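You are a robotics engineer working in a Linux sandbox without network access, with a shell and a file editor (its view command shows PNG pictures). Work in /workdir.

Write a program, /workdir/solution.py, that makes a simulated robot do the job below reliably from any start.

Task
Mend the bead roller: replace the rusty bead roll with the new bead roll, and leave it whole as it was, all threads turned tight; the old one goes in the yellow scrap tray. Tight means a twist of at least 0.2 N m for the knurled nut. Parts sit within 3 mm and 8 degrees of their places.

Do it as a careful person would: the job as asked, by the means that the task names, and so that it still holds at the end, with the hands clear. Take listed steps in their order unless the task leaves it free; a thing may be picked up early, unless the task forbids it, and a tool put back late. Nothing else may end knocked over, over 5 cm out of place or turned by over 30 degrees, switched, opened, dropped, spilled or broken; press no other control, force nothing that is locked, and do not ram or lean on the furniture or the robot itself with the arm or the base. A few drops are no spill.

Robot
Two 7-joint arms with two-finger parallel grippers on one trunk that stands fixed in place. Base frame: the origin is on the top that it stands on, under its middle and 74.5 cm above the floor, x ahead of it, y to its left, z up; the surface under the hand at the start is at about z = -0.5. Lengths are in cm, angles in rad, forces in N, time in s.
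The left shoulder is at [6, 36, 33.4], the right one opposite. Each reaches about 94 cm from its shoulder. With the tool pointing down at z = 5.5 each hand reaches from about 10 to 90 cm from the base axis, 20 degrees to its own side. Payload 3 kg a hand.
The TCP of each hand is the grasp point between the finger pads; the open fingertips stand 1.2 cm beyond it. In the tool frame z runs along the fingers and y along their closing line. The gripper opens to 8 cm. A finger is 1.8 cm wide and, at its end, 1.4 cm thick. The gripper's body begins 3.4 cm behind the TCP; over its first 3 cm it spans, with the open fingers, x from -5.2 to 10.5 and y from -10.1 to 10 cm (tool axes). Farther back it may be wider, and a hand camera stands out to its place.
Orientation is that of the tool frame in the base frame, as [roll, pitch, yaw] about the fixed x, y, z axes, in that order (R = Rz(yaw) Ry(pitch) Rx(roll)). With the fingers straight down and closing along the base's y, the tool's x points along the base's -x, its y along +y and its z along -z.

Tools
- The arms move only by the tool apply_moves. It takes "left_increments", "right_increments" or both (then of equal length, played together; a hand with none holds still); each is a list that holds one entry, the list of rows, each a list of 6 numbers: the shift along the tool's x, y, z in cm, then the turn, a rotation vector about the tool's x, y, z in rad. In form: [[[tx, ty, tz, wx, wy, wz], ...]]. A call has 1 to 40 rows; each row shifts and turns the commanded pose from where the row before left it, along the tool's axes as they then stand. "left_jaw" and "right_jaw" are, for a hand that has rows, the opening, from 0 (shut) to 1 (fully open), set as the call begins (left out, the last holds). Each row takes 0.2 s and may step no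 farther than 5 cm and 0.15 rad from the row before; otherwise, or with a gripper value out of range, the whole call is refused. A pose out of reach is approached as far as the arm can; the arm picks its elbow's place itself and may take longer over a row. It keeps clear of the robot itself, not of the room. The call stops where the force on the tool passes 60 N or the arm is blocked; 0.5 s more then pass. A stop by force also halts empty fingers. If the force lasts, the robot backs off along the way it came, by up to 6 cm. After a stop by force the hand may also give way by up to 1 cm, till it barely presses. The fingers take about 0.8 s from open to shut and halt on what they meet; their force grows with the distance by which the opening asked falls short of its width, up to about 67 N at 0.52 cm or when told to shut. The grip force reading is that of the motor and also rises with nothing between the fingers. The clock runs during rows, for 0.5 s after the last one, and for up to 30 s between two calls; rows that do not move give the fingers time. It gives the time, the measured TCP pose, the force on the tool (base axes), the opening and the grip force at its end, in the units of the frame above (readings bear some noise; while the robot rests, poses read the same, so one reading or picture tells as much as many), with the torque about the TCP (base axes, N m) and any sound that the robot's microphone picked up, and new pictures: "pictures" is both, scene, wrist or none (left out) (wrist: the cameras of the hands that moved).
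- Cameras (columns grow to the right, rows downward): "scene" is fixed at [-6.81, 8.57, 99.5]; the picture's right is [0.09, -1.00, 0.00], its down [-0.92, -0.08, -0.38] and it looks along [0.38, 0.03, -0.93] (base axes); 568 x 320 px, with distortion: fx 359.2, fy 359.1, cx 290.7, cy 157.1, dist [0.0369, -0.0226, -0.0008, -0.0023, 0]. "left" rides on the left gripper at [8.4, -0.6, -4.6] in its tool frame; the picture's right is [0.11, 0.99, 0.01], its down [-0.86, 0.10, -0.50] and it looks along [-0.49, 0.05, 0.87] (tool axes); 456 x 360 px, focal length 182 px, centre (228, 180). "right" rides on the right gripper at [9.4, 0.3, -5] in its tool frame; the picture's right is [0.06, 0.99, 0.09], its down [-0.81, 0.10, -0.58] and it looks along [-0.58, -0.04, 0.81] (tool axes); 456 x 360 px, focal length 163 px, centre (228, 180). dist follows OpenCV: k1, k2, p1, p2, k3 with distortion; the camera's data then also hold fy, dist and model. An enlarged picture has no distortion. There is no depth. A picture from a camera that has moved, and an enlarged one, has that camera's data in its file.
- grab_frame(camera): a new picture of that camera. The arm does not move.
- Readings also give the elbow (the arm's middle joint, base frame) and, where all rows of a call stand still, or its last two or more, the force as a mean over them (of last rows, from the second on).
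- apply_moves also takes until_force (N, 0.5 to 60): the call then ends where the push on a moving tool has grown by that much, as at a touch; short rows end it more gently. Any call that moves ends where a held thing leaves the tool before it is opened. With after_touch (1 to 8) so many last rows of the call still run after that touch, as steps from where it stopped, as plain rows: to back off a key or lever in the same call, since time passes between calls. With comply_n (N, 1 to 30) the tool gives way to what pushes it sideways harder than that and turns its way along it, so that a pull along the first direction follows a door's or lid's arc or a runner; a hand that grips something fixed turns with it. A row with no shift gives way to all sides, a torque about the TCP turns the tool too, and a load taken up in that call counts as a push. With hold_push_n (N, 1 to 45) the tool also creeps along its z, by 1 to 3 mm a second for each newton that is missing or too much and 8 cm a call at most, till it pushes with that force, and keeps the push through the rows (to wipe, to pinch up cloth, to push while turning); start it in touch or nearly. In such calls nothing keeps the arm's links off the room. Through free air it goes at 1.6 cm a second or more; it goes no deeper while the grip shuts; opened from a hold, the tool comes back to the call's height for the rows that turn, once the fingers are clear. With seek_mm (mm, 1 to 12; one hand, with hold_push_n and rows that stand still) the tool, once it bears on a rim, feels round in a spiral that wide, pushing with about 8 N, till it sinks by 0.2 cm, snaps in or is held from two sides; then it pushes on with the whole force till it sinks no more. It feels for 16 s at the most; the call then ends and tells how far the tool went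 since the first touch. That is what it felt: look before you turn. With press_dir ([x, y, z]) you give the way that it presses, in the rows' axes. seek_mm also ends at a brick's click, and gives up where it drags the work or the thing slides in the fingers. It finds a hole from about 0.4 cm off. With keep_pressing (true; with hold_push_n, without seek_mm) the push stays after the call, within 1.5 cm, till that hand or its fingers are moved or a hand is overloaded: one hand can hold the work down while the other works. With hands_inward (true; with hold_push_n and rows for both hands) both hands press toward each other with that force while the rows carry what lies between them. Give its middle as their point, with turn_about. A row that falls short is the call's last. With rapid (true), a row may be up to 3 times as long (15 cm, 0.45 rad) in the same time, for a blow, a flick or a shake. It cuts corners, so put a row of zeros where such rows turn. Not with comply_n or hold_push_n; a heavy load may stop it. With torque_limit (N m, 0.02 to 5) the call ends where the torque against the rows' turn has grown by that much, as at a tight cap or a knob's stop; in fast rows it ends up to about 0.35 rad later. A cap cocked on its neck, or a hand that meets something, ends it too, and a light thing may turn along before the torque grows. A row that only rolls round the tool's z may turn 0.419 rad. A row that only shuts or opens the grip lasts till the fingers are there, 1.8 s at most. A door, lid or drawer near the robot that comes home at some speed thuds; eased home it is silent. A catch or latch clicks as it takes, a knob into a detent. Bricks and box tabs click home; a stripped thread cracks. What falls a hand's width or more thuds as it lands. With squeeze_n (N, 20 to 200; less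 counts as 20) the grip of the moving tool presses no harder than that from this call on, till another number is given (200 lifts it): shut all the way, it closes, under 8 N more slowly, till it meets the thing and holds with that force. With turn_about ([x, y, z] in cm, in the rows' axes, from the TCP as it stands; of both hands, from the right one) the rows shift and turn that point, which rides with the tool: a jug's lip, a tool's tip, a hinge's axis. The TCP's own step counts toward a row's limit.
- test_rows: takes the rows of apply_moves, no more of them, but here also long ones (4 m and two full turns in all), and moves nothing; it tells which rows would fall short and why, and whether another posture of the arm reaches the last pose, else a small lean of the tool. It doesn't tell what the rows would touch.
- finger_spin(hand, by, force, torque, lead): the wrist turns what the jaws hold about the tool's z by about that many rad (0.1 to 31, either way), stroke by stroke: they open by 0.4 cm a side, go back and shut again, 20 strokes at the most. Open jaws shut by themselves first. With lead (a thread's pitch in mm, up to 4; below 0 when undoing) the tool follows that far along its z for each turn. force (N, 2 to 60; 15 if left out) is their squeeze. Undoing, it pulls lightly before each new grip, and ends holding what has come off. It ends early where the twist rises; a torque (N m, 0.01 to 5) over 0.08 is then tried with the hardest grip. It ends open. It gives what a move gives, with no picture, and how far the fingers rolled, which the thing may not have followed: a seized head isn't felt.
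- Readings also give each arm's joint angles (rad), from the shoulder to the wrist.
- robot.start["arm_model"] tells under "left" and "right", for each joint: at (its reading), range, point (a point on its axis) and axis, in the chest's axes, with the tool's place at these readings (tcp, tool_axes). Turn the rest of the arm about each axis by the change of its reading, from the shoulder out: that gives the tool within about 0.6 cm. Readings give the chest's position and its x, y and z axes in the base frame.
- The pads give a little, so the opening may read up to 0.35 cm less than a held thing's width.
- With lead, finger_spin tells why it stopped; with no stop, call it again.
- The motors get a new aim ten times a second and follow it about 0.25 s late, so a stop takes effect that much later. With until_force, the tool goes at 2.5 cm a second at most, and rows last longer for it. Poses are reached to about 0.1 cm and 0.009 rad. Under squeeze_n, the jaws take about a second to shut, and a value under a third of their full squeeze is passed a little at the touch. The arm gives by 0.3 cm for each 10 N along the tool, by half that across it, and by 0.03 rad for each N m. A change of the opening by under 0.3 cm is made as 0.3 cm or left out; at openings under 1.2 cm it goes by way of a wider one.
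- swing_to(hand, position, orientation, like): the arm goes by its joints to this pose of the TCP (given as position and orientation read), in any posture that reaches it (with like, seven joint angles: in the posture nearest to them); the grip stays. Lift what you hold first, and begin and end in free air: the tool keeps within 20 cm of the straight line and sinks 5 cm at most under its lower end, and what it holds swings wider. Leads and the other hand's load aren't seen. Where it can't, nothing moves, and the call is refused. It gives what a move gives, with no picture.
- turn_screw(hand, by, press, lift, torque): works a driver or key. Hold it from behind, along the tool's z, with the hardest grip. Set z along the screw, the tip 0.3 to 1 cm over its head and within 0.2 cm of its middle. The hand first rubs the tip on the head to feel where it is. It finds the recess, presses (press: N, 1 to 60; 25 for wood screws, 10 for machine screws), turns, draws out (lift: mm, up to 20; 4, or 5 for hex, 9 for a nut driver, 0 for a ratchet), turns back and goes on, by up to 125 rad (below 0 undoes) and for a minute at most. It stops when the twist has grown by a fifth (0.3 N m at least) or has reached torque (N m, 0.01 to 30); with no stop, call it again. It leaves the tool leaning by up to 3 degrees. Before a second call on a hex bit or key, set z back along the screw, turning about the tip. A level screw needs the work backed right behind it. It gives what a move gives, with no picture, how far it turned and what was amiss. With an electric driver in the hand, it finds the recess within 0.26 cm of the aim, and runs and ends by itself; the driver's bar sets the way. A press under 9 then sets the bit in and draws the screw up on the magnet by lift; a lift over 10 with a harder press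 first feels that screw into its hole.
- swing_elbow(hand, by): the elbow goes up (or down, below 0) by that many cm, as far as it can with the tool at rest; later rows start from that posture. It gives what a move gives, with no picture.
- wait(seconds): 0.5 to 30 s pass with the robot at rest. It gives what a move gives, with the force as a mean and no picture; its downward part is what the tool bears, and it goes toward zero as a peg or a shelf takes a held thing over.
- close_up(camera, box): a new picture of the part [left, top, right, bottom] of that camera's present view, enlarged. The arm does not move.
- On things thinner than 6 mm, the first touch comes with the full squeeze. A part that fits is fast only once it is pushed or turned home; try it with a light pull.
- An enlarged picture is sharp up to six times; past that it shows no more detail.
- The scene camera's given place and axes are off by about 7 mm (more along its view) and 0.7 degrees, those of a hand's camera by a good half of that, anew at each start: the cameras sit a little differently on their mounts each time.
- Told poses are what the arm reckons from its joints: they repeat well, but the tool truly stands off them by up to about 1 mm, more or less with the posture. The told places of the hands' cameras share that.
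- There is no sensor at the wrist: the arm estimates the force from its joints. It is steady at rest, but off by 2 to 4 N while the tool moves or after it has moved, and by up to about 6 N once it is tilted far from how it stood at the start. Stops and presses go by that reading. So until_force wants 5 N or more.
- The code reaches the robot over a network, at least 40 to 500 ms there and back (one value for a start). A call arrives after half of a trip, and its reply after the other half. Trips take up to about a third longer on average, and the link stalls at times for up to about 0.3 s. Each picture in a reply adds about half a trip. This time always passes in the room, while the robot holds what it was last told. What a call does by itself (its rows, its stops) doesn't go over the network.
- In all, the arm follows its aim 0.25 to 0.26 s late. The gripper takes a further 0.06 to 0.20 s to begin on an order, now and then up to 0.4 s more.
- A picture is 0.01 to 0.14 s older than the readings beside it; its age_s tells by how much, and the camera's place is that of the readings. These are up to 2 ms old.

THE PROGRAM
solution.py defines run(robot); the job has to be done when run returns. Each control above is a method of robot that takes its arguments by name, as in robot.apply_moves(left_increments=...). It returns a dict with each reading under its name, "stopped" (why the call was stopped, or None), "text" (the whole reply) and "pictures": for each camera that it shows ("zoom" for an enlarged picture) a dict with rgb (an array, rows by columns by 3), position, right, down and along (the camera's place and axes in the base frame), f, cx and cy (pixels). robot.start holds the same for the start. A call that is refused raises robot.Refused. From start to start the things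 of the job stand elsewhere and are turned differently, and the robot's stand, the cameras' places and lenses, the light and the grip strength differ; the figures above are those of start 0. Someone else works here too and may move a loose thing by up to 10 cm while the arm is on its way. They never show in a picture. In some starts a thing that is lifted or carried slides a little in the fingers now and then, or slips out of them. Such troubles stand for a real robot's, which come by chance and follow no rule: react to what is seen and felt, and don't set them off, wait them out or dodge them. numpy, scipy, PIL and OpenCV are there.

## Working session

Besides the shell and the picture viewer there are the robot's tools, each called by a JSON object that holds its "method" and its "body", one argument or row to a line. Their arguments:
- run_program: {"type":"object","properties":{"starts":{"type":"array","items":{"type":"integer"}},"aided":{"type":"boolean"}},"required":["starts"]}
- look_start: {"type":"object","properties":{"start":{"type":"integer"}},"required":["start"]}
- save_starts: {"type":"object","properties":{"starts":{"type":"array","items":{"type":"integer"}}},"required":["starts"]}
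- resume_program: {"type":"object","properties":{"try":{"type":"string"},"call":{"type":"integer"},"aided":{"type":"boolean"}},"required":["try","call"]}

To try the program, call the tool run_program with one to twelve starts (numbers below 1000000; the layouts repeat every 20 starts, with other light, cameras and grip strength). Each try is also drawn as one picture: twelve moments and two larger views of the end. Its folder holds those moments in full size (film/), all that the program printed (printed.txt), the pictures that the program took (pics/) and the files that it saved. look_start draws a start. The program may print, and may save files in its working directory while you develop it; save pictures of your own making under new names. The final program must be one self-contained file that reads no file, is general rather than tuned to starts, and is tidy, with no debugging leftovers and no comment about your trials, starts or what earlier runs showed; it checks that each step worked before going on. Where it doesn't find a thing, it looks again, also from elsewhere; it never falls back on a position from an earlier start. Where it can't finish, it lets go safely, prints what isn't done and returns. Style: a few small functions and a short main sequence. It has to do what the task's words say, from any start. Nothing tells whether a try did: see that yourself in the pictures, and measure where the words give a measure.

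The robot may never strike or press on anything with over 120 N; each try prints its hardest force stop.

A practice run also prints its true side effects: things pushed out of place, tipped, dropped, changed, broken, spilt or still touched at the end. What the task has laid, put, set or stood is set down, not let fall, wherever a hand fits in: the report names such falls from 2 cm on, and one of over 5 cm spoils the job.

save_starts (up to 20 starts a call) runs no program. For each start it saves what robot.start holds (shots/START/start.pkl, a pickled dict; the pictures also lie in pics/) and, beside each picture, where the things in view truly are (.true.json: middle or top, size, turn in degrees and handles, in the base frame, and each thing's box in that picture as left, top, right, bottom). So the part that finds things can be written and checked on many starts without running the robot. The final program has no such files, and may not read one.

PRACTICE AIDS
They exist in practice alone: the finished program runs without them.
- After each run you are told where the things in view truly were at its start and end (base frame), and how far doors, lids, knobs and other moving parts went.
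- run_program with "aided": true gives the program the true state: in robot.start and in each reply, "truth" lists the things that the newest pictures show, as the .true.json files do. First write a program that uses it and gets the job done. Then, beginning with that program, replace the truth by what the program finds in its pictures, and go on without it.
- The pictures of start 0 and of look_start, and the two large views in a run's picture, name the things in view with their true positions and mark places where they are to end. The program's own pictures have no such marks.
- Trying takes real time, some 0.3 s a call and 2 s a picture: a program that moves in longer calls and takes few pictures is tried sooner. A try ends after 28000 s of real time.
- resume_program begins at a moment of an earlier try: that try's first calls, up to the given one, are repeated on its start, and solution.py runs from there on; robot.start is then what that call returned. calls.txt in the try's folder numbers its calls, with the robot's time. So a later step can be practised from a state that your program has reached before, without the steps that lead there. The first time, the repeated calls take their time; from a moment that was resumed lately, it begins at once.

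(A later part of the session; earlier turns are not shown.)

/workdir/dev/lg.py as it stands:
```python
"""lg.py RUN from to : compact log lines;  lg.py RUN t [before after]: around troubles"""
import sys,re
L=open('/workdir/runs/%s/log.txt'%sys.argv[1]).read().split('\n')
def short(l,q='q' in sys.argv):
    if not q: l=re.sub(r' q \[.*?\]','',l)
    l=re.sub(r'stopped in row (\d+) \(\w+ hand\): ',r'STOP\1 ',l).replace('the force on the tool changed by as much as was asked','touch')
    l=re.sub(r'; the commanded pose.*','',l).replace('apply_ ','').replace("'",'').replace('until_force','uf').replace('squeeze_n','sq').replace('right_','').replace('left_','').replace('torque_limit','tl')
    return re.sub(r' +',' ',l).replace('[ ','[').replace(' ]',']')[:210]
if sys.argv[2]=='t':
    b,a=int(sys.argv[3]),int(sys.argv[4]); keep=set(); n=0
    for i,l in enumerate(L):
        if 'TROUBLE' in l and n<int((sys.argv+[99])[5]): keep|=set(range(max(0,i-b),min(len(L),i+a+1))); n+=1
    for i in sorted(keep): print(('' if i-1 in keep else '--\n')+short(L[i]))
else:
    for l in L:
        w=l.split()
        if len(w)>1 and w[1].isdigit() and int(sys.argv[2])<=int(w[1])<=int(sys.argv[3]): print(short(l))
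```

```bash
cd /workdir && python3 dev/lg.py 020_start4 0 30 | grep -v ' \. ' ; python3 dev/offline.py 020_start4 && python3 dev/lg.py off 0 30 | grep -v ' \. '
```

```text
 0.0 0 > overlook
 11.5 12 R001 bead roller OK 4 4 ERR [0.08 -0.01 -0.02] yaw 1 tilt 0/0 1.0s [0.75 0.8] [0.75 0.8] [0.75 0.8]
 11.5 12 R002 scrap tray OK 4 4 ERR [0.16 -0.04 -0.32] yaw -0 tilt 0/0 0.5s [0.85 0.98] [0.69 1.] [0.6 1.]
 11.5 12 R003 roll rest OK 4 4 ERR [-0.08 -0.09 -0.03] yaw 1 tilt 0/0 0.6s [0.78 0.73] [0.77 0.74] [0.77 0.73]
 11.5 12 R004 leaflet OK 4 4 ERR [0.53 -0.03 0.15] yaw 1 tilt 0/0 0.5s [0.76 0.77] [0.45 0.92] [0.41 0.9]
 11.5 12 > size_up
 34.7 24 m005 bead roller OK - sc [0.8 0.82] d [-0.04 0.09 0.28] [0.0, 0.0, -0.01] ERR [0.04 0.08 0.19] yaw 0 tilt 0/0 0.5s
 34.7 24 = size_up 0.962
 34.7 24 R006 new roll OK 4 4 ERR [39.05 -64.46 -1.04] yaw 70 tilt 11/0 0.5s [0.32 0.99] [0.29 1.] [0.28 1.]
020_start4 end
 0.0 0 > overlook
 11.5 12 R001 bead roller OK 4 4 ERR [0.08 -0.01 -0.02] yaw 1 tilt 0/0 1.0s [0.75 0.8] [0.75 0.8] [0.75 0.8]
 11.5 12 R002 scrap tray OK 4 4 ERR [0.16 -0.04 -0.32] yaw -0 tilt 0/0 0.5s [0.85 0.98] [0.69 1.] [0.6 1.]
 11.5 12 R003 roll rest OK 4 4 ERR [-0.08 -0.09 -0.03] yaw 1 tilt 0/0 0.6s [0.78 0.73] [0.77 0.74] [0.77 0.73]
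 11.5 12 R004 leaflet OK 4 4 ERR [0.53 -0.03 0.15] yaw 1 tilt 0/0 0.6s [0.76 0.77] [0.45 0.92] [0.41 0.9]
 11.5 12 > size_up
 34.7 24 m005 bead roller OK - sc [0.8 0.82] d [-0.04 0.09 0.28] [0.0, 0.0, -0.01] ERR [0.04 0.08 0.19] yaw 0 tilt 0/0 0.5s
 34.7 24 = size_up 0.962
 34.7 24 R006 new roll OK 4 4 ERR [38.96 -60.6 -1.05] yaw 31 tilt 11/0 0.5s [0.35 0.98] [0.32 0.98] [0.28 1.]
 34.7 24 > unscrew knurled nut
 34.7 24 grip 0.5 right [27.57 2.66 11.44] in part [0. 0. 1.55] lean 0.00 twist -1.84 strain 0.00 clear 0.35 0.0s
 34.7 24 > reach_for knurled nut right
```

{"method": "run_program", "body": {
  "starts": [20,21,22,23,25,26,27,28,29,30],
  "aided": true
}}

```text
start 20: the program ran to its end; ended at 40 s after 25 calls; force stops 0; side effects: none; picture: runs/021_start20/film.png
truly, at the start (base frame, cm): bead roller frame middle [28.7, 10.1, 5.0], turned -125.0 degrees; new bead roll middle [27.6, 41.6, 2.5], turned 37.0 degrees; bridge bar middle [28.7, 10.1, 9.2], turned -125.0 degrees; knurled nut middle [33.3, 16.6, 10.4], turned -103.0 degrees; knurled nut middle [24.2, 3.6, 10.4], turned -163.0 degrees; rusty bead roll middle [28.7, 10.1, 5.7], turned -125.0 degrees; yellow scrap tray top [23.7, -13.0, -0.1], turned -87.0 degrees; bead roller leaflet middle [52.5, 5.4, 12.8], turned -91.0 degrees; roll rest middle [26.8, 41.9, 1.3], turned -88.0 degrees
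truly, at the end (base frame, cm): bead roller frame middle [28.7, 10.1, 5.0], turned -125.0 degrees; new bead roll middle [27.6, 41.6, 2.5], turned 37.0 degrees; bridge bar middle [28.7, 10.1, 9.2], turned -125.0 degrees; bearing keeper middle [31.6, 14.1, 7.6], turned -125.0 degrees; knurled nut middle [33.3, 16.6, 10.4], turned -103.0 degrees; knurled nut middle [24.2, 3.6, 10.4], turned -163.0 degrees; rusty bead roll middle [28.7, 10.1, 5.7], turned -125.0 degrees; yellow scrap tray top [23.7, -13.0, -0.1], turned -87.0 degrees; bead roller leaflet middle [52.5, 5.4, 12.8], turned -91.0 degrees; scrap tray middle [23.7, -13.0, 1.1], turned -87.0 degrees; roll rest middle [26.8, 41.9, 1.3], turned -88.0 degrees; shop rag middle [56.1, 88.4, 16.6], its own corners [[51.5, 95.3, 15.8], [58.6, 96.0, 15.8], [68.1, 86.2, 18.4], [51.3, 76.6, 16.0]], 53% lying open; orange t-shirt middle [21.2, 81.5, 3.6], its own corners (two of the hem, then the upper outer ends) [[10.3, 82.2, 0.3], [23.0, 82.6, -0.3], [11.0, 71.7, 0.6], [13.9, 88.7, -0.4]], the middle of its top edge [33.0, 78.8, 0.1], 13% lying open
The bead roller is mended.
clock 39 calls 25 pics 16 real 65 cpu 15

start 21: the program ran to its end; ended at 33 s after 26 calls; force stops 0; side effects: none; picture: runs/021_start21/film.png
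truly, at the start (base frame, cm): bead roller frame middle [22.5, 11.0, 5.3], turned -125.0 degrees; new bead roll middle [32.1, 36.6, 2.8], turned 157.0 degrees; bridge bar middle [22.5, 11.0, 9.6], turned -125.0 degrees; knurled nut middle [27.1, 17.6, 10.9], turned -169.0 degrees; knurled nut middle [18.0, 4.4, 10.9], turned -111.0 degrees; rusty bead roll middle [22.5, 11.0, 6.1], turned -125.0 degrees; yellow scrap tray top [22.3, -15.7, 0.2], turned -111.0 degrees; bead roller leaflet middle [51.7, 9.4, 13.1], turned -92.0 degrees; roll rest middle [32.9, 38.7, 1.6], turned -96.0 degrees
truly, at the end (base frame, cm): bead roller frame middle [22.5, 11.0, 5.3], turned -125.0 degrees; new bead roll middle [32.1, 36.6, 2.8], turned 157.0 degrees; bridge bar middle [22.5, 11.0, 9.6], turned -125.0 degrees; knurled nut middle [27.1, 17.6, 10.9], turned -169.0 degrees; knurled nut middle [18.0, 4.4, 10.9], turned -111.0 degrees; yellow scrap tray top [22.3, -15.7, 0.2], turned -111.0 degrees; bead roller leaflet middle [51.7, 9.4, 13.1], turned -92.0 degrees; scrap tray middle [22.3, -15.7, 1.4], turned -111.0 degrees; roll rest middle [32.9, 38.7, 1.6], turned -96.0 degrees; shop rag middle [53.9, 89.5, 16.9], its own corners [[49.3, 96.3, 16.0], [56.3, 97.1, 16.1], [66.0, 87.5, 18.7], [49.3, 77.6, 16.3]], 53% lying open; orange t-shirt middle [19.2, 82.1, 3.9], its own corners (two of the hem, then the upper outer ends) [[8.3, 82.6, 0.6], [21.0, 83.2, -0.1], [9.1, 72.1, 0.9], [11.8, 89.2, -0.1]], the middle of its top edge [31.0, 79.6, 0.3], 13% lying open
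The bead roller is mended.
clock 33 calls 26 pics 16 real 62 cpu 17

start 22: the program ran to its end; ended at 32 s after 25 calls; force stops 0; side effects: none; picture: runs/021_start22/film.png
truly, at the start (base frame, cm): bead roller frame middle [21.3, 1.1, 5.2], turned -82.0 degrees; new bead roll middle [23.5, 33.4, 2.8], turned -167.0 degrees; bridge bar middle [21.3, 1.1, 9.3], turned -82.0 degrees; knurled nut middle [20.2, 8.6, 10.5], turned 79.0 degrees; knurled nut middle [22.4, -6.5, 10.4], turned 39.0 degrees; rusty bead roll middle [21.3, 1.1, 6.0], turned -82.0 degrees; yellow scrap tray top [28.1, -27.1, 0.3], turned -112.0 degrees; bead roller leaflet middle [51.5, 12.4, 13.2], turned -85.0 degrees; scrap tray middle [28.1, -27.1, 1.4], turned -112.0 degrees
truly, at the end (base frame, cm): bead roller frame middle [21.3, 1.1, 5.2], turned -82.0 degrees; new bead roll middle [23.5, 33.4, 2.8], turned -167.0 degrees; bridge bar middle [21.3, 1.1, 9.3], turned -82.0 degrees; bearing keeper middle [20.6, 5.8, 7.7], turned -82.0 degrees; bearing keeper middle [22.0, -3.6, 7.7], turned -82.0 degrees; knurled nut middle [20.2, 8.6, 10.5], turned 79.0 degrees; knurled nut middle [22.4, -6.5, 10.4], turned 39.0 degrees; rusty bead roll middle [21.3, 1.1, 6.0], turned -82.0 degrees; yellow scrap tray top [28.1, -27.1, 0.3], turned -112.0 degrees; bead roller leaflet middle [51.5, 12.4, 13.2], turned -85.0 degrees; shop rag middle [42.6, 83.1, 17.0], its own corners [[37.1, 89.2, 16.2], [43.9, 90.9, 16.3], [54.8, 82.7, 18.8], [39.5, 70.7, 16.4]], 53% lying open; scrap tray middle [28.1, -27.1, 1.4], turned -112.0 degrees; roll rest middle [22.7, 34.3, 1.7], turned -81.0 degrees; orange t-shirt middle [9.1, 71.2, 4.1], its own corners (two of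 the hem, then the upper outer ends) [[-1.8, 70.3, 0.7], [10.7, 72.6, 0.1], [0.4, 60.1, 1.0], [0.8, 77.3, 0.1]], the middle of its top edge [21.1, 70.3, 0.5], 13% lying open
The bead roller is mended.
clock 31 calls 25 pics 16 real 52 cpu 17

start 23: the program ran to its end; ended at 41 s after 26 calls; force stops 0; side effects: none; picture: runs/021_start23/film.png
truly, at the start (base frame, cm): bead roller frame middle [28.9, 21.4, 4.7], turned -115.0 degrees; new bead roll middle [28.5, 47.1, 2.2], turned 152.0 degrees; bridge bar middle [28.9, 21.4, 8.9], turned -115.0 degrees; bearing keeper middle [30.9, 25.8, 7.3], turned -115.0 degrees; bearing keeper middle [26.8, 16.9, 7.3], turned -115.0 degrees; knurled nut middle [32.2, 28.5, 10.0], turned -115.0 degrees; knurled nut middle [25.6, 14.3, 10.0], turned -115.0 degrees; rusty bead roll middle [28.9, 21.4, 5.4], turned -115.0 degrees; yellow scrap tray top [33.1, -11.4, -0.3], turned -88.0 degrees; bead roller leaflet middle [56.7, 19.9, 12.5], turned -92.0 degrees; roll rest middle [27.7, 45.9, 1.0], turned -93.0 degrees; orange t-shirt middle [20.0, 82.4, 3.4], its own corners (two of the hem, then the upper outer ends) [[9.0, 82.2, 0.0], [21.7, 83.7, -0.6], [10.5, 71.9, 0.3], [12.1, 89.1, -0.6]], the middle of its top edge [31.9, 80.7, -0.2], 13% lying open; shop rag middle [54.2, 92.0, 16.3], its own corners [[49.1, 98.5, 15.5], [56.1, 99.7, 15.6], [66.4, 90.8, 18.1], [50.3, 79.8, 15.7]], 53% lying open; scrap tray middle [33.1, -11.4, 0.8], turned -88.0 degrees
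truly, at the end (base frame, cm): bead roller frame middle [28.9, 21.4, 4.7], turned -115.0 degrees; new bead roll middle [28.5, 47.1, 2.2], turned 152.0 degrees; bridge bar middle [28.9, 21.4, 8.9], turned -115.0 degrees; bearing keeper middle [30.9, 25.8, 7.3], turned -115.0 degrees; bearing keeper middle [26.8, 16.9, 7.3], turned -115.0 degrees; knurled nut middle [32.2, 28.5, 10.0], turned -115.0 degrees; knurled nut middle [25.6, 14.3, 10.0], turned -115.0 degrees; rusty bead roll middle [28.9, 21.4, 5.4], turned -115.0 degrees; yellow scrap tray top [33.1, -11.4, -0.3], turned -88.0 degrees; bead roller leaflet middle [56.7, 19.9, 12.5], turned -92.0 degrees; roll rest middle [27.7, 45.9, 1.0], turned -93.0 degrees; scrap tray middle [33.1, -11.4, 0.8], turned -88.0 degrees; shop rag middle [54.2, 92.0, 16.3], its own corners [[49.1, 98.5, 15.5], [56.1, 99.7, 15.6], [66.4, 90.8, 18.1], [50.3, 79.8, 15.7]], 53% lying open; orange t-shirt middle [20.0, 82.4, 3.4], its own corners (two of the hem, then the upper outer ends) [[9.0, 82.2, 0.0], [21.7, 83.7, -0.6], [10.5, 71.9, 0.3], [12.1, 89.1, -0.6]], the middle of its top edge [31.9, 80.7, -0.2], 13% lying open
The bead roller is mended.
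clock 40 calls 26 pics 16 real 60 cpu 14

start 25: the program ran to its end; ended at 45 s after 25 calls; force stops 0; side effects: none; picture: runs/021_start25/film.png
truly, at the start (base frame, cm): bead roller frame middle [23.1, 11.1, 4.9], turned -70.0 degrees; new bead roll middle [32.5, 39.7, 2.6], turned -172.0 degrees; bridge bar middle [23.1, 11.1, 9.0], turned -70.0 degrees; knurled nut middle [20.5, 18.1, 10.2], turned 173.0 degrees; knurled nut middle [25.7, 4.1, 10.1], turned 88.0 degrees; rusty bead roll middle [23.1, 11.1, 5.6], turned -70.0 degrees; yellow scrap tray top [33.5, -14.1, 0.1], turned -93.0 degrees; bead roller leaflet middle [61.7, 14.3, 13.0], turned -94.0 degrees; roll rest middle [34.4, 39.9, 1.4], turned -66.0 degrees; scrap tray middle [33.5, -14.1, 1.3], turned -93.0 degrees
truly, at the end (base frame, cm): bead roller frame middle [23.1, 11.1, 4.9], turned -70.0 degrees; new bead roll middle [32.5, 39.7, 2.6], turned -172.0 degrees; bridge bar middle [23.1, 11.1, 9.0], turned -70.0 degrees; bearing keeper middle [21.5, 15.5, 7.4], turned -70.0 degrees; bearing keeper middle [24.8, 6.7, 7.4], turned -70.0 degrees; knurled nut middle [20.5, 18.1, 10.2], turned 173.0 degrees; knurled nut middle [25.7, 4.1, 10.1], turned 88.0 degrees; rusty bead roll middle [23.1, 11.1, 5.6], turned -70.0 degrees; yellow scrap tray top [33.5, -14.1, 0.1], turned -93.0 degrees; scrap tray middle [33.5, -14.1, 1.3], turned -93.0 degrees; bead roller leaflet middle [61.7, 14.3, 13.0], turned -94.0 degrees; roll rest middle [34.4, 39.9, 1.4], turned -66.0 degrees; orange t-shirt middle [26.5, 84.5, 3.8], its own corners (two of the hem, then the upper outer ends) [[15.5, 84.7, 0.5], [28.2, 85.7, -0.1], [16.7, 74.3, 0.8], [18.9, 91.5, -0.2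]], the middle of its top edge [38.3, 82.3, 0.3], 13% lying open
The bead roller is mended.
clock 44 calls 25 pics 16 real 64 cpu 15

start 26: the program ran to its end; ended at 47 s after 24 calls; force stops 0; side effects: none; picture: runs/021_start26/film.png
truly, at the start (base frame, cm): bead roller frame middle [35.9, 1.4, 4.8], turned -97.0 degrees; new bead roll middle [35.0, 27.9, 2.4], turned 17.0 degrees; bridge bar middle [35.9, 1.4, 9.0], turned -97.0 degrees; bearing keeper middle [36.5, 6.2, 7.4], turned -97.0 degrees; knurled nut middle [36.9, 9.1, 10.0], turned -97.0 degrees; knurled nut middle [34.9, -6.2, 10.0], turned -97.0 degrees; rusty bead roll middle [35.9, 1.4, 5.6], turned -97.0 degrees; bead roller leaflet middle [57.6, 1.4, 12.7], turned -95.0 degrees; scrap tray middle [32.1, -24.5, 1.0], turned -106.0 degrees; roll rest middle [35.5, 26.8, 1.2], turned -118.0 degrees
truly, at the end (base frame, cm): bead roller frame middle [35.9, 1.4, 4.8], turned -97.0 degrees; new bead roll middle [35.0, 27.9, 2.4], turned 17.0 degrees; bridge bar middle [35.9, 1.4, 9.0], turned -97.0 degrees; bearing keeper middle [36.5, 6.2, 7.4], turned -97.0 degrees; knurled nut middle [36.9, 9.1, 10.0], turned -97.0 degrees; knurled nut middle [34.9, -6.2, 10.0], turned -97.0 degrees; rusty bead roll middle [35.9, 1.4, 5.6], turned -97.0 degrees; yellow scrap tray top [32.1, -24.5, -0.1], turned -106.0 degrees; bead roller leaflet middle [57.6, 1.4, 12.7], turned -95.0 degrees; roll rest middle [35.5, 26.8, 1.2], turned -118.0 degrees; scrap tray middle [32.1, -24.5, 1.0], turned -106.0 degrees; orange t-shirt middle [29.2, 71.3, 3.6], its own corners (two of the hem, then the upper outer ends) [[18.3, 72.4, 0.2], [31.1, 72.3, -0.4], [18.6, 61.9,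 0.6], [22.2, 78.8, -0.4]], the middle of its top edge [40.8, 68.1, 0.0], 13% lying open; shop rag middle [64.3, 76.6, 16.6], its own corners [[60.1, 83.7, 15.7], [67.1, 84.1, 15.8], [76.3, 73.9, 18.3], [59.0, 65.0, 15.9]], 53% lying open
The bead roller is mended.
clock 45 calls 24 pics 16 real 64 cpu 15

start 27: the program ran to its end; ended at 33 s after 26 calls; force stops 0; side effects: none; picture: runs/021_start27/film.png
truly, at the start (base frame, cm): bead roller frame middle [26.4, 15.1, 5.2], turned -75.0 degrees; new bead roll middle [25.9, 40.6, 2.8], turned -161.0 degrees; bridge bar middle [26.4, 15.1, 9.3], turned -75.0 degrees; bearing keeper middle [25.1, 19.7, 7.7], turned -75.0 degrees; bearing keeper middle [27.6, 10.5, 7.7], turned -75.0 degrees; knurled nut middle [24.4, 22.4, 10.4], turned 170.0 degrees; knurled nut middle [28.3, 7.8, 10.5], turned 177.0 degrees; rusty bead roll middle [26.4, 15.1, 5.9], turned -75.0 degrees; yellow scrap tray top [22.4, -16.0, 0.3], turned -74.0 degrees; bead roller leaflet middle [49.1, 11.8, 13.2], turned -96.0 degrees; roll rest middle [25.3, 42.3, 1.6], turned -89.0 degrees
truly, at the end (base frame, cm): bead roller frame middle [26.4, 15.1, 5.2], turned -75.0 degrees; new bead roll middle [25.9, 40.6, 2.8], turned -161.0 degrees; bridge bar middle [26.4, 15.1, 9.3], turned -75.0 degrees; bearing keeper middle [25.1, 19.7, 7.7], turned -75.0 degrees; bearing keeper middle [27.6, 10.5, 7.7], turned -75.0 degrees; knurled nut middle [24.4, 22.4, 10.4], turned 170.0 degrees; knurled nut middle [28.3, 7.8, 10.5], turned 177.0 degrees; rusty bead roll middle [26.4, 15.1, 5.9], turned -75.0 degrees; yellow scrap tray top [22.4, -16.0, 0.3], turned -74.0 degrees; bead roller leaflet middle [49.1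, 11.8, 13.2], turned -96.0 degrees; roll rest middle [25.3, 42.3, 1.6], turned -89.0 degrees; scrap tray middle [22.4, -16.0, 1.3], turned -74.0 degrees; shop rag middle [55.4, 86.2, 17.0], its own corners [[51.2, 93.3, 16.1], [58.2, 93.6, 16.2], [67.3, 83.5, 18.8], [50.0, 74.6, 16.4]], 53% lying open; orange t-shirt middle [20.2, 81.1, 4.0], its own corners (two of the hem, then the upper outer ends) [[9.3, 82.3, 0.7], [22.1, 82.1, 0.0], [9.5, 71.8, 1.0], [13.3, 88.7, 0.0]], the middle of its top edge [31.8, 77.8, 0.4], 13% lying open
The bead roller is mended.
clock 33 calls 26 pics 16 real 43 cpu 14

start 28: the program ran to its end; ended at 37 s after 25 calls; force stops 0; side effects: none; picture: runs/021_start28/film.png
truly, at the start (base frame, cm): bead roller frame middle [23.2, 11.6, 5.0], turned -159.0 degrees; new bead roll middle [25.7, 43.4, 2.6], turned -156.0 degrees; bridge bar middle [23.2, 11.6, 9.2], turned -159.0 degrees; bearing keeper middle [27.7, 13.3, 7.6], turned -159.0 degrees; bearing keeper middle [18.6, 9.8, 7.6], turned -159.0 degrees; knurled nut middle [30.4, 14.4, 10.5], turned -30.0 degrees; knurled nut middle [15.9, 8.8, 10.5], turned 3.0 degrees; rusty bead roll middle [23.2, 11.6, 5.8], turned -159.0 degrees; yellow scrap tray top [31.7, -12.9, 0.1], turned -89.0 degrees; bead roller leaflet middle [52.9, 8.8, 13.0], turned -85.0 degrees; scrap tray middle [31.7, -12.9, 1.1], turned -89.0 degrees; roll rest middle [22.9, 44.3, 1.4], turned -84.0 degrees
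truly, at the end (base frame, cm): bead roller frame middle [23.2, 11.6, 5.0], turned -159.0 degrees; new bead roll middle [25.7, 43.4, 2.6], turned -156.0 degrees; bridge bar middle [23.2, 11.6, 9.2], turned -159.0 degrees; bearing keeper middle [27.7, 13.3, 7.6], turned -159.0 degrees; bearing keeper middle [18.6, 9.8, 7.6], turned -159.0 degrees; knurled nut middle [30.4, 14.4, 10.5], turned -30.0 degrees; knurled nut middle [15.9, 8.8, 10.5], turned 3.0 degrees; rusty bead roll middle [23.2, 11.6, 5.8], turned -159.0 degrees; yellow scrap tray top [31.7, -12.9, 0.1], turned -89.0 degrees; bead roller leaflet middle [52.9, 8.8, 13.0], turned -85.0 degrees; scrap tray middle [31.7, -12.9, 1.1], turned -89.0 degrees; roll rest middle [22.9, 44.3, 1.4], turned -84.0 degrees; shop rag middle [42.7, 93.1, 16.8], its own corners [[37.1, 99.2, 15.9], [43.9, 101.0, 16.0], [55.0, 93.0, 18.6], [39.9, 80.7, 16.1]], 53% lying open
The bead roller is mended.
clock 36 calls 25 pics 16 real 47 cpu 17

start 29: the program ran to its end; ended at 35 s after 25 calls; force stops 0; side effects: none; picture: runs/021_start29/film.png
truly, at the start (base frame, cm): bead roller frame middle [37.5, 18.6, 5.2], turned -76.0 degrees; new bead roll middle [32.0, 41.4, 2.7], turned 21.0 degrees; bridge bar middle [37.5, 18.6, 9.5], turned -76.0 degrees; bearing keeper middle [36.3, 23.4, 7.8], turned -76.0 degrees; bearing keeper middle [38.8, 13.8, 7.8], turned -76.0 degrees; knurled nut middle [35.6, 26.3, 10.6], turned -76.0 degrees; knurled nut middle [39.5, 10.9, 10.6], turned 177.0 degrees; rusty bead roll middle [37.5, 18.6, 5.9], turned -76.0 degrees; bead roller leaflet middle [59.2, 10.1, 13.0], turned -91.0 degrees; roll rest middle [32.0, 41.4, 1.5], turned -123.0 degrees
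truly, at the end (base frame, cm): bead roller frame middle [37.5, 18.6, 5.2], turned -76.0 degrees; new bead roll middle [32.0, 41.4, 2.7], turned 21.0 degrees; bridge bar middle [37.5, 18.6, 9.5], turned -76.0 degrees; bearing keeper middle [36.3, 23.4, 7.8], turned -76.0 degrees; bearing keeper middle [38.8, 13.8, 7.8], turned -76.0 degrees; knurled nut middle [35.6, 26.3, 10.6], turned -76.0 degrees; knurled nut middle [39.5, 10.9, 10.6], turned 177.0 degrees; rusty bead roll middle [37.5, 18.6, 5.9], turned -76.0 degrees; yellow scrap tray top [29.2, -20.1, 0.1], turned -90.0 degrees; bead roller leaflet middle [59.2, 10.1, 13.0], turned -91.0 degrees; roll rest middle [32.0, 41.4, 1.5], turned -123.0 degrees; shop rag middle [56.0, 89.7, 16.8], its own corners [[51.0, 96.3, 15.9], [58.0, 97.4, 16.0], [68.1, 88.3, 18.6], [51.9, 77.6, 16.1]], 53% lying open; scrap tray middle [29.2, -20.1, 1.1], turned -90.0 degrees; orange t-shirt middle [21.6, 80.8, 3.8], its own corners (two of the hem, then the upper outer ends) [[10.6, 80.8, 0.4], [23.3, 82.0, -0.2], [12.0, 70.4, 0.8], [13.8, 87.5, -0.2]], the middle of its top edge [33.5, 78.8, 0.2], 13% lying open
The bead roller is mended.
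clock 35 calls 25 pics 16 real 63 cpu 15

start 30: the program ran to its end; ended at 31 s after 25 calls; force stops 0; side effects: none; picture: runs/021_start30/film.png
truly, at the start (base frame, cm): bead roller frame middle [33.5, 10.3, 5.0], turned -133.0 degrees; new bead roll middle [39.7, 44.8, 2.7], turned 154.0 degrees; bridge bar middle [33.5, 10.3, 9.0], turned -133.0 degrees; bearing keeper middle [36.7, 13.6, 7.5], turned -133.0 degrees; bearing keeper middle [30.3, 6.9, 7.5], turned -133.0 degrees; knurled nut middle [38.6, 15.6, 10.1], turned -133.0 degrees; knurled nut middle [28.4, 4.9, 10.1], turned -133.0 degrees; rusty bead roll middle [33.5, 10.3, 5.8], turned -133.0 degrees; bead roller leaflet middle [58.8, 16.8, 13.2], turned -90.0 degrees; roll rest middle [38.0, 46.1, 1.6], turned -76.0 degrees
truly, at the end (base frame, cm): bead roller frame middle [33.5, 10.3, 5.0], turned -133.0 degrees; new bead roll middle [39.7, 44.8, 2.7], turned 154.0 degrees; bridge bar middle [33.5, 10.3, 9.0], turned -133.0 degrees; bearing keeper middle [36.7, 13.6, 7.5], turned -133.0 degrees; bearing keeper middle [30.3, 6.9, 7.5], turned -133.0 degrees; knurled nut middle [38.6, 15.6, 10.1], turned -133.0 degrees; knurled nut middle [28.4, 4.9, 10.1], turned -133.0 degrees; rusty bead roll middle [33.5, 10.3, 5.8], turned -133.0 degrees; bead roller leaflet middle [58.8, 16.8, 13.2], turned -90.0 degrees; scrap tray middle [24.6, -18.5, 1.5], turned -99.0 degrees; roll rest middle [38.0, 46.1, 1.6], turned -76.0 degrees; orange t-shirt middle [29.9, 81.4, 4.0], its own corners (two of the hem, then the upper outer ends) [[19.0, 82.5, 0.7], [31.8, 82.4, 0.1], [19.3, 72.1, 1.0], [22.9, 88.9, 0.1]], the middle of its top edge [41.5, 78.1, 0.5], 13%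 lying open; shop rag middle [65.1, 86.5, 17.0], its own corners [[60.8, 93.7, 16.2], [67.9, 94.0, 16.3], [77.0, 83.8, 18.8], [59.7, 75.0, 16.4]], 53% lying open
The bead roller is mended.
clock 31 calls 25 pics 16 real 51 cpu 13
```

```bash
cd /workdir && for s in 20 21 22 23 25 26 27 28 29 30; do echo "== $s"; python3 dev/lg.py 021_start$s 0 30 | grep -v ' \. \| > ' | cut -d' ' -f5- | cut -c1-110; done
```

```text
== 20
bead roller OK 4 4 ERR [0.05 0.08 0.01] yaw 0 tilt 0/0 1.1s [0.75 0.77] [0.75 0.77] [0.75 0.74]
scrap tray OK 4 4 ERR [0.48 0.04 -0.17] yaw -0 tilt 0/0 0.6s [0.73 1.] [0.42 0.86] [0.41 0.82]
roll rest OK 4 4 ERR [-0.02 0.16 -0.05] yaw 0 tilt 0/0 0.6s [0.87 0.72] [0.87 0.72] [0.37 0.64]
leaflet OK 4 4 ERR [0.4 0.27 0.01] yaw 0 tilt 0/0 0.7s [0.71 0.83] [0.7 0.83] [0.68 0.84]
bead roller OK - sc [0.82 0.78] d [-0. -0.07 -0.04] [0.0, 0.0, 0.003] ERR [0.05 0.01 -0.06] yaw 0 tilt 0/0 0.5
size_up 0.982
new roll OK 4 4 ERR [-0.14 0.31 -0.05] yaw 0 tilt 12/0 0.5s [0.53 0.95] [0.48 1.] [0.4 0.98]
== 21
bead roller OK 4 4 ERR [0.11 -0.04 -0.08] yaw 0 tilt 0/0 1.1s [0.79 0.78] [0.79 0.78] [0.31 0.75]
scrap tray OK 4 4 ERR [0.04 -0.1 -0.03] yaw 0 tilt 0/0 0.5s [0.93 1.] [0.53 0.75] [0.43 0.68]
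roll rest OK 4 4 ERR [0.11 0.1 -0.26] yaw -0 tilt 0/0 0.7s [0.83 0.61] [0.47 0.54] [0.38 0.4]
leaflet OK 4 4 ERR [0.31 0.05 -0.1] yaw -0 tilt 0/0 0.7s [0.69 0.88] [0.56 0.88] [0.51 0.74]
bead roller OK - sc [0.79 0.85] d [-0.05 -0.06 0.08] [0.0, 0.0, -0.001] ERR [0.06 -0.1 -0.03] yaw 0 tilt 0/0 0
size_up 0.995
new roll OK 4 4 ERR [35.28 -1.06 -1.19] yaw -67 tilt 12/0 0.6s [0.52 1.] [0.45 0.99] [0.43 1.]
== 22
bead roller OK 4 4 ERR [-0.07 0.04 0.09] yaw 0 tilt 0/0 1.0s [0.77 0.74] [0.76 0.73] [0.75 0.73]
scrap tray OK 4 4 ERR [-0.03 0.22 -0.1] yaw -0 tilt 0/0 0.5s [0.8 1.] [0.8 1.] [0.37 0.86]
roll rest OK 4 4 ERR [-0.17 -0.04 0.07] yaw 0 tilt 0/0 0.6s [0.79 0.72] [0.79 0.7] [0.79 0.7]
leaflet OK 4 4 ERR [24.77 -40.69 -0.02] yaw -1 tilt 0/0 0.6s [0.63 0.99] [0.57 0.61] [0.5 0.73]
bead roller OK - sc [0.78 0.72] d [0.07 -0.06 -0.2] [0.0, 0.0, -0.005] ERR [-0. -0.02 -0.07] yaw 0 tilt 0/0 0.
size_up 0.953
new roll OK 4 4 ERR [-0.23 -0.03 -0.02] yaw 0 tilt 11/0 0.6s [0.61 0.96] [0.26 0.91] [0.28 0.84]
== 23
bead roller OK 4 4 ERR [-0.08 0.05 -0.04] yaw 0 tilt 0/0 1.2s [0.82 0.76] [0.82 0.76] [0.82 0.75]
scrap tray OK 4 4 ERR [-0.05 0.1 -0.03] yaw -0 tilt 0/0 0.7s [0.87 1.] [0.87 1.] [0.31 0.65]
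roll rest OK 4 4 ERR [-0.09 0.04 0.03] yaw -0 tilt 0/0 0.6s [0.86 0.59] [0.85 0.59] [0.37 0.5]
leaflet OK 4 4 ERR [0.39 0.1 0.37] yaw 0 tilt 0/0 0.6s [0.77 0.87] [0.76 0.86] [0.75 0.88]
bead roller OK - sc [0.73 0.78] d [0.04 -0.1 -0.19] [0.0, 0.0, -0.001] ERR [-0.05 -0.06 -0.16] yaw 0 tilt 0/0 
size_up 0.976
new roll OK 4 4 ERR [46.39 4.12 -1.14] yaw 44 tilt 12/0 0.5s [0.43 0.99] [0.4 0.97] [0.33 0.98]
== 25
bead roller OK 4 4 ERR [0.02 -0.02 -0.21] yaw 0 tilt 0/0 1.1s [0.89 0.73] [0.88 0.73] [0.88 0.73]
scrap tray OK 4 4 ERR [-0.28 -0.85 -0.19] yaw 1 tilt 0/0 0.6s [0.72 1.] [0.68 1.] [0.4 0.72]
roll rest OK 4 4 ERR [0.08 -0.01 -0.02] yaw -0 tilt 0/0 0.7s [0.84 0.62] [0.83 0.62] [0.8 0.6]
leaflet OK 4 4 ERR [0.48 -0.03 0.3] yaw -1 tilt 0/0 0.7s [0.81 0.92] [0.81 0.91] [0.81 0.9]
bead roller OK - sc [0.74 0.71] d [-0.05 0.01 0.17] [0.0, 0.0, 0.005] ERR [-0.03 -0.01 -0.04] yaw 1 tilt 0/0 0
size_up 0.934
new roll OK 4 4 ERR [0.01 0.09 -0.09] yaw 0 tilt 11/0 0.6s [0.64 0.96] [0.51 0.93] [0.47 0.99]
== 26
bead roller OK 4 4 ERR [0.02 0.1 -0.01] yaw -0 tilt 0/0 1.2s [0.87 0.78] [0.87 0.78] [0.79 0.76]
scrap tray OK 4 4 ERR [-0.05 0.04 -0.15] yaw 0 tilt 0/0 0.5s [0.91 1.] [0.8 1.] [0.59 0.92]
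roll rest OK 4 4 ERR [0.02 0.1 -0.03] yaw 0 tilt 0/0 0.6s [0.82 0.58] [0.83 0.54] [0.83 0.53]
leaflet OK 4 4 ERR [0.13 0.12 0.26] yaw 0 tilt 0/0 0.6s [0.72 0.86] [0.7 0.88] [0.56 0.81]
bead roller OK - sc [0.8 0.78] d [0.02 -0.09 -0.05] [0.0, 0.0, 0.001] ERR [0.03 0.01 -0.03] yaw -0 tilt 0/0 0.
size_up 0.96
new roll OK 4 4 ERR [0.03 0.01 -0.04] yaw 2 tilt 11/0 0.5s [0.61 0.98] [0.48 1.] [0.49 0.99]
== 27
bead roller OK 4 4 ERR [-0.09 0.01 -0.11] yaw 0 tilt 0/0 1.1s [0.86 0.81] [0.86 0.81] [0.86 0.81]
scrap tray OK 4 4 ERR [0.07 -0.19 -0.23] yaw -0 tilt 0/0 0.5s [0.85 1.] [0.67 0.99] [0.48 0.79]
roll rest OK 4 4 ERR [-0.12 -0.02 0.02] yaw 0 tilt 0/0 0.6s [0.89 0.58] [0.89 0.59] [0.89 0.58]
leaflet OK 4 4 ERR [0.1 0.05 -0.21] yaw -0 tilt 0/0 0.6s [0.67 0.68] [0.67 0.68] [0.49 0.96]
bead roller OK - sc [0.83 0.79] d [0.02 0.01 0.12] [0.0, 0.0, -0.0] ERR [-0.06 0.02 0.02] yaw 0 tilt 0/0 0.5s
size_up 0.943
new roll OK 4 4 ERR [34.95 -56.55 -1.05] yaw -78 tilt 11/0 0.5s [0.49 0.97] [0.43 1.] [0.4 0.99]
== 28
bead roller OK 4 4 ERR [-0.08 0.03 -0.1] yaw 0 tilt 0/0 1.1s [0.75 0.76] [0.73 0.75] [0.59 0.7]
scrap tray OK 4 4 ERR [0.13 0. -0.34] yaw -0 tilt 0/0 0.6s [0.86 1.] [0.81 1.] [0.72 1.]
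roll rest OK 4 4 ERR [-0.12 0.07 0.11] yaw -0 tilt 0/0 0.6s [0.8 0.77] [0.78 0.77] [0.78 0.76]
leaflet OK 4 4 ERR [0.34 0.02 0.04] yaw -0 tilt 0/0 0.7s [0.66 0.83] [0.63 0.82] [0.56 0.84]
bead roller OK - sc [0.75 0.79] d [0.01 -0.07 0.2] [0.0, 0.0, -0.0] ERR [-0.07 -0.04 0.09] yaw 0 tilt 0/0 0.4s
size_up 0.965
new roll OK 4 4 ERR [38.94 -6.62 -1.1] yaw -87 tilt 11/0 0.5s [0.37 1.] [0.35 1.] [0.32 1.]
== 29
bead roller OK 4 4 ERR [0.03 0.08 -0.14] yaw 0 tilt 0/0 1.1s [0.82 0.74] [0.82 0.74] [0.44 0.72]
scrap tray OK 4 4 ERR [0.38 0.26 0.1] yaw -0 tilt 0/0 0.5s [0.75 1.] [0.44 0.71] [0.42 0.71]
roll rest OK 4 4 ERR [-0.04 0.09 -0.09] yaw -0 tilt 0/0 0.6s [0.8 0.71] [0.8 0.7] [0.4 0.44]
leaflet OK 4 4 ERR [0.44 0.17 0.07] yaw -0 tilt 0/0 0.6s [0.83 0.92] [0.84 0.91] [0.83 0.91]
bead roller OK - sc [0.81 0.81] d [0. -0.05 0.17] [0.0, 0.0, 0.002] ERR [0.03 0.03 0.01] yaw 1 tilt 0/0 0.4s
size_up 0.986
new roll OK 4 4 ERR [-0.07 0.07 -0.02] yaw 0 tilt 11/0 0.6s [0.61 0.98] [0.38 1.] [0.38 0.93]
== 30
bead roller OK 4 4 ERR [-0.02 -0.01 0.] yaw -1 tilt 0/0 1.1s [0.84 0.79] [0.85 0.74] [0.85 0.74]
scrap tray OK 4 4 ERR [0.09 -0.03 -0.17] yaw -0 tilt 0/0 0.5s [0.84 1.] [0.77 1.] [0.49 0.77]
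roll rest OK 4 4 ERR [0.15 -0.48 0.04] yaw 0 tilt 0/0 0.6s [0.71 0.68] [0.66 0.67] [0.52 0.63]
leaflet OK 4 4 ERR [0.89 0.01 0.37] yaw -0 tilt 0/0 0.6s [0.8 0.78] [0.78 0.81] [0.79 0.78]
bead roller OK - sc [0.84 0.85] d [0.02 -0.02 -0.01] [0.0, 0.0, 0.002] ERR [-0.01 -0.03 0.] yaw -1 tilt 0/0 0.
size_up 0.92
new roll OK 4 4 ERR [-0.01 -0.06 0.07] yaw -1 tilt 11/0 0.6s [0.64 0.97] [0.53 0.99] [0.42 0.99]
```

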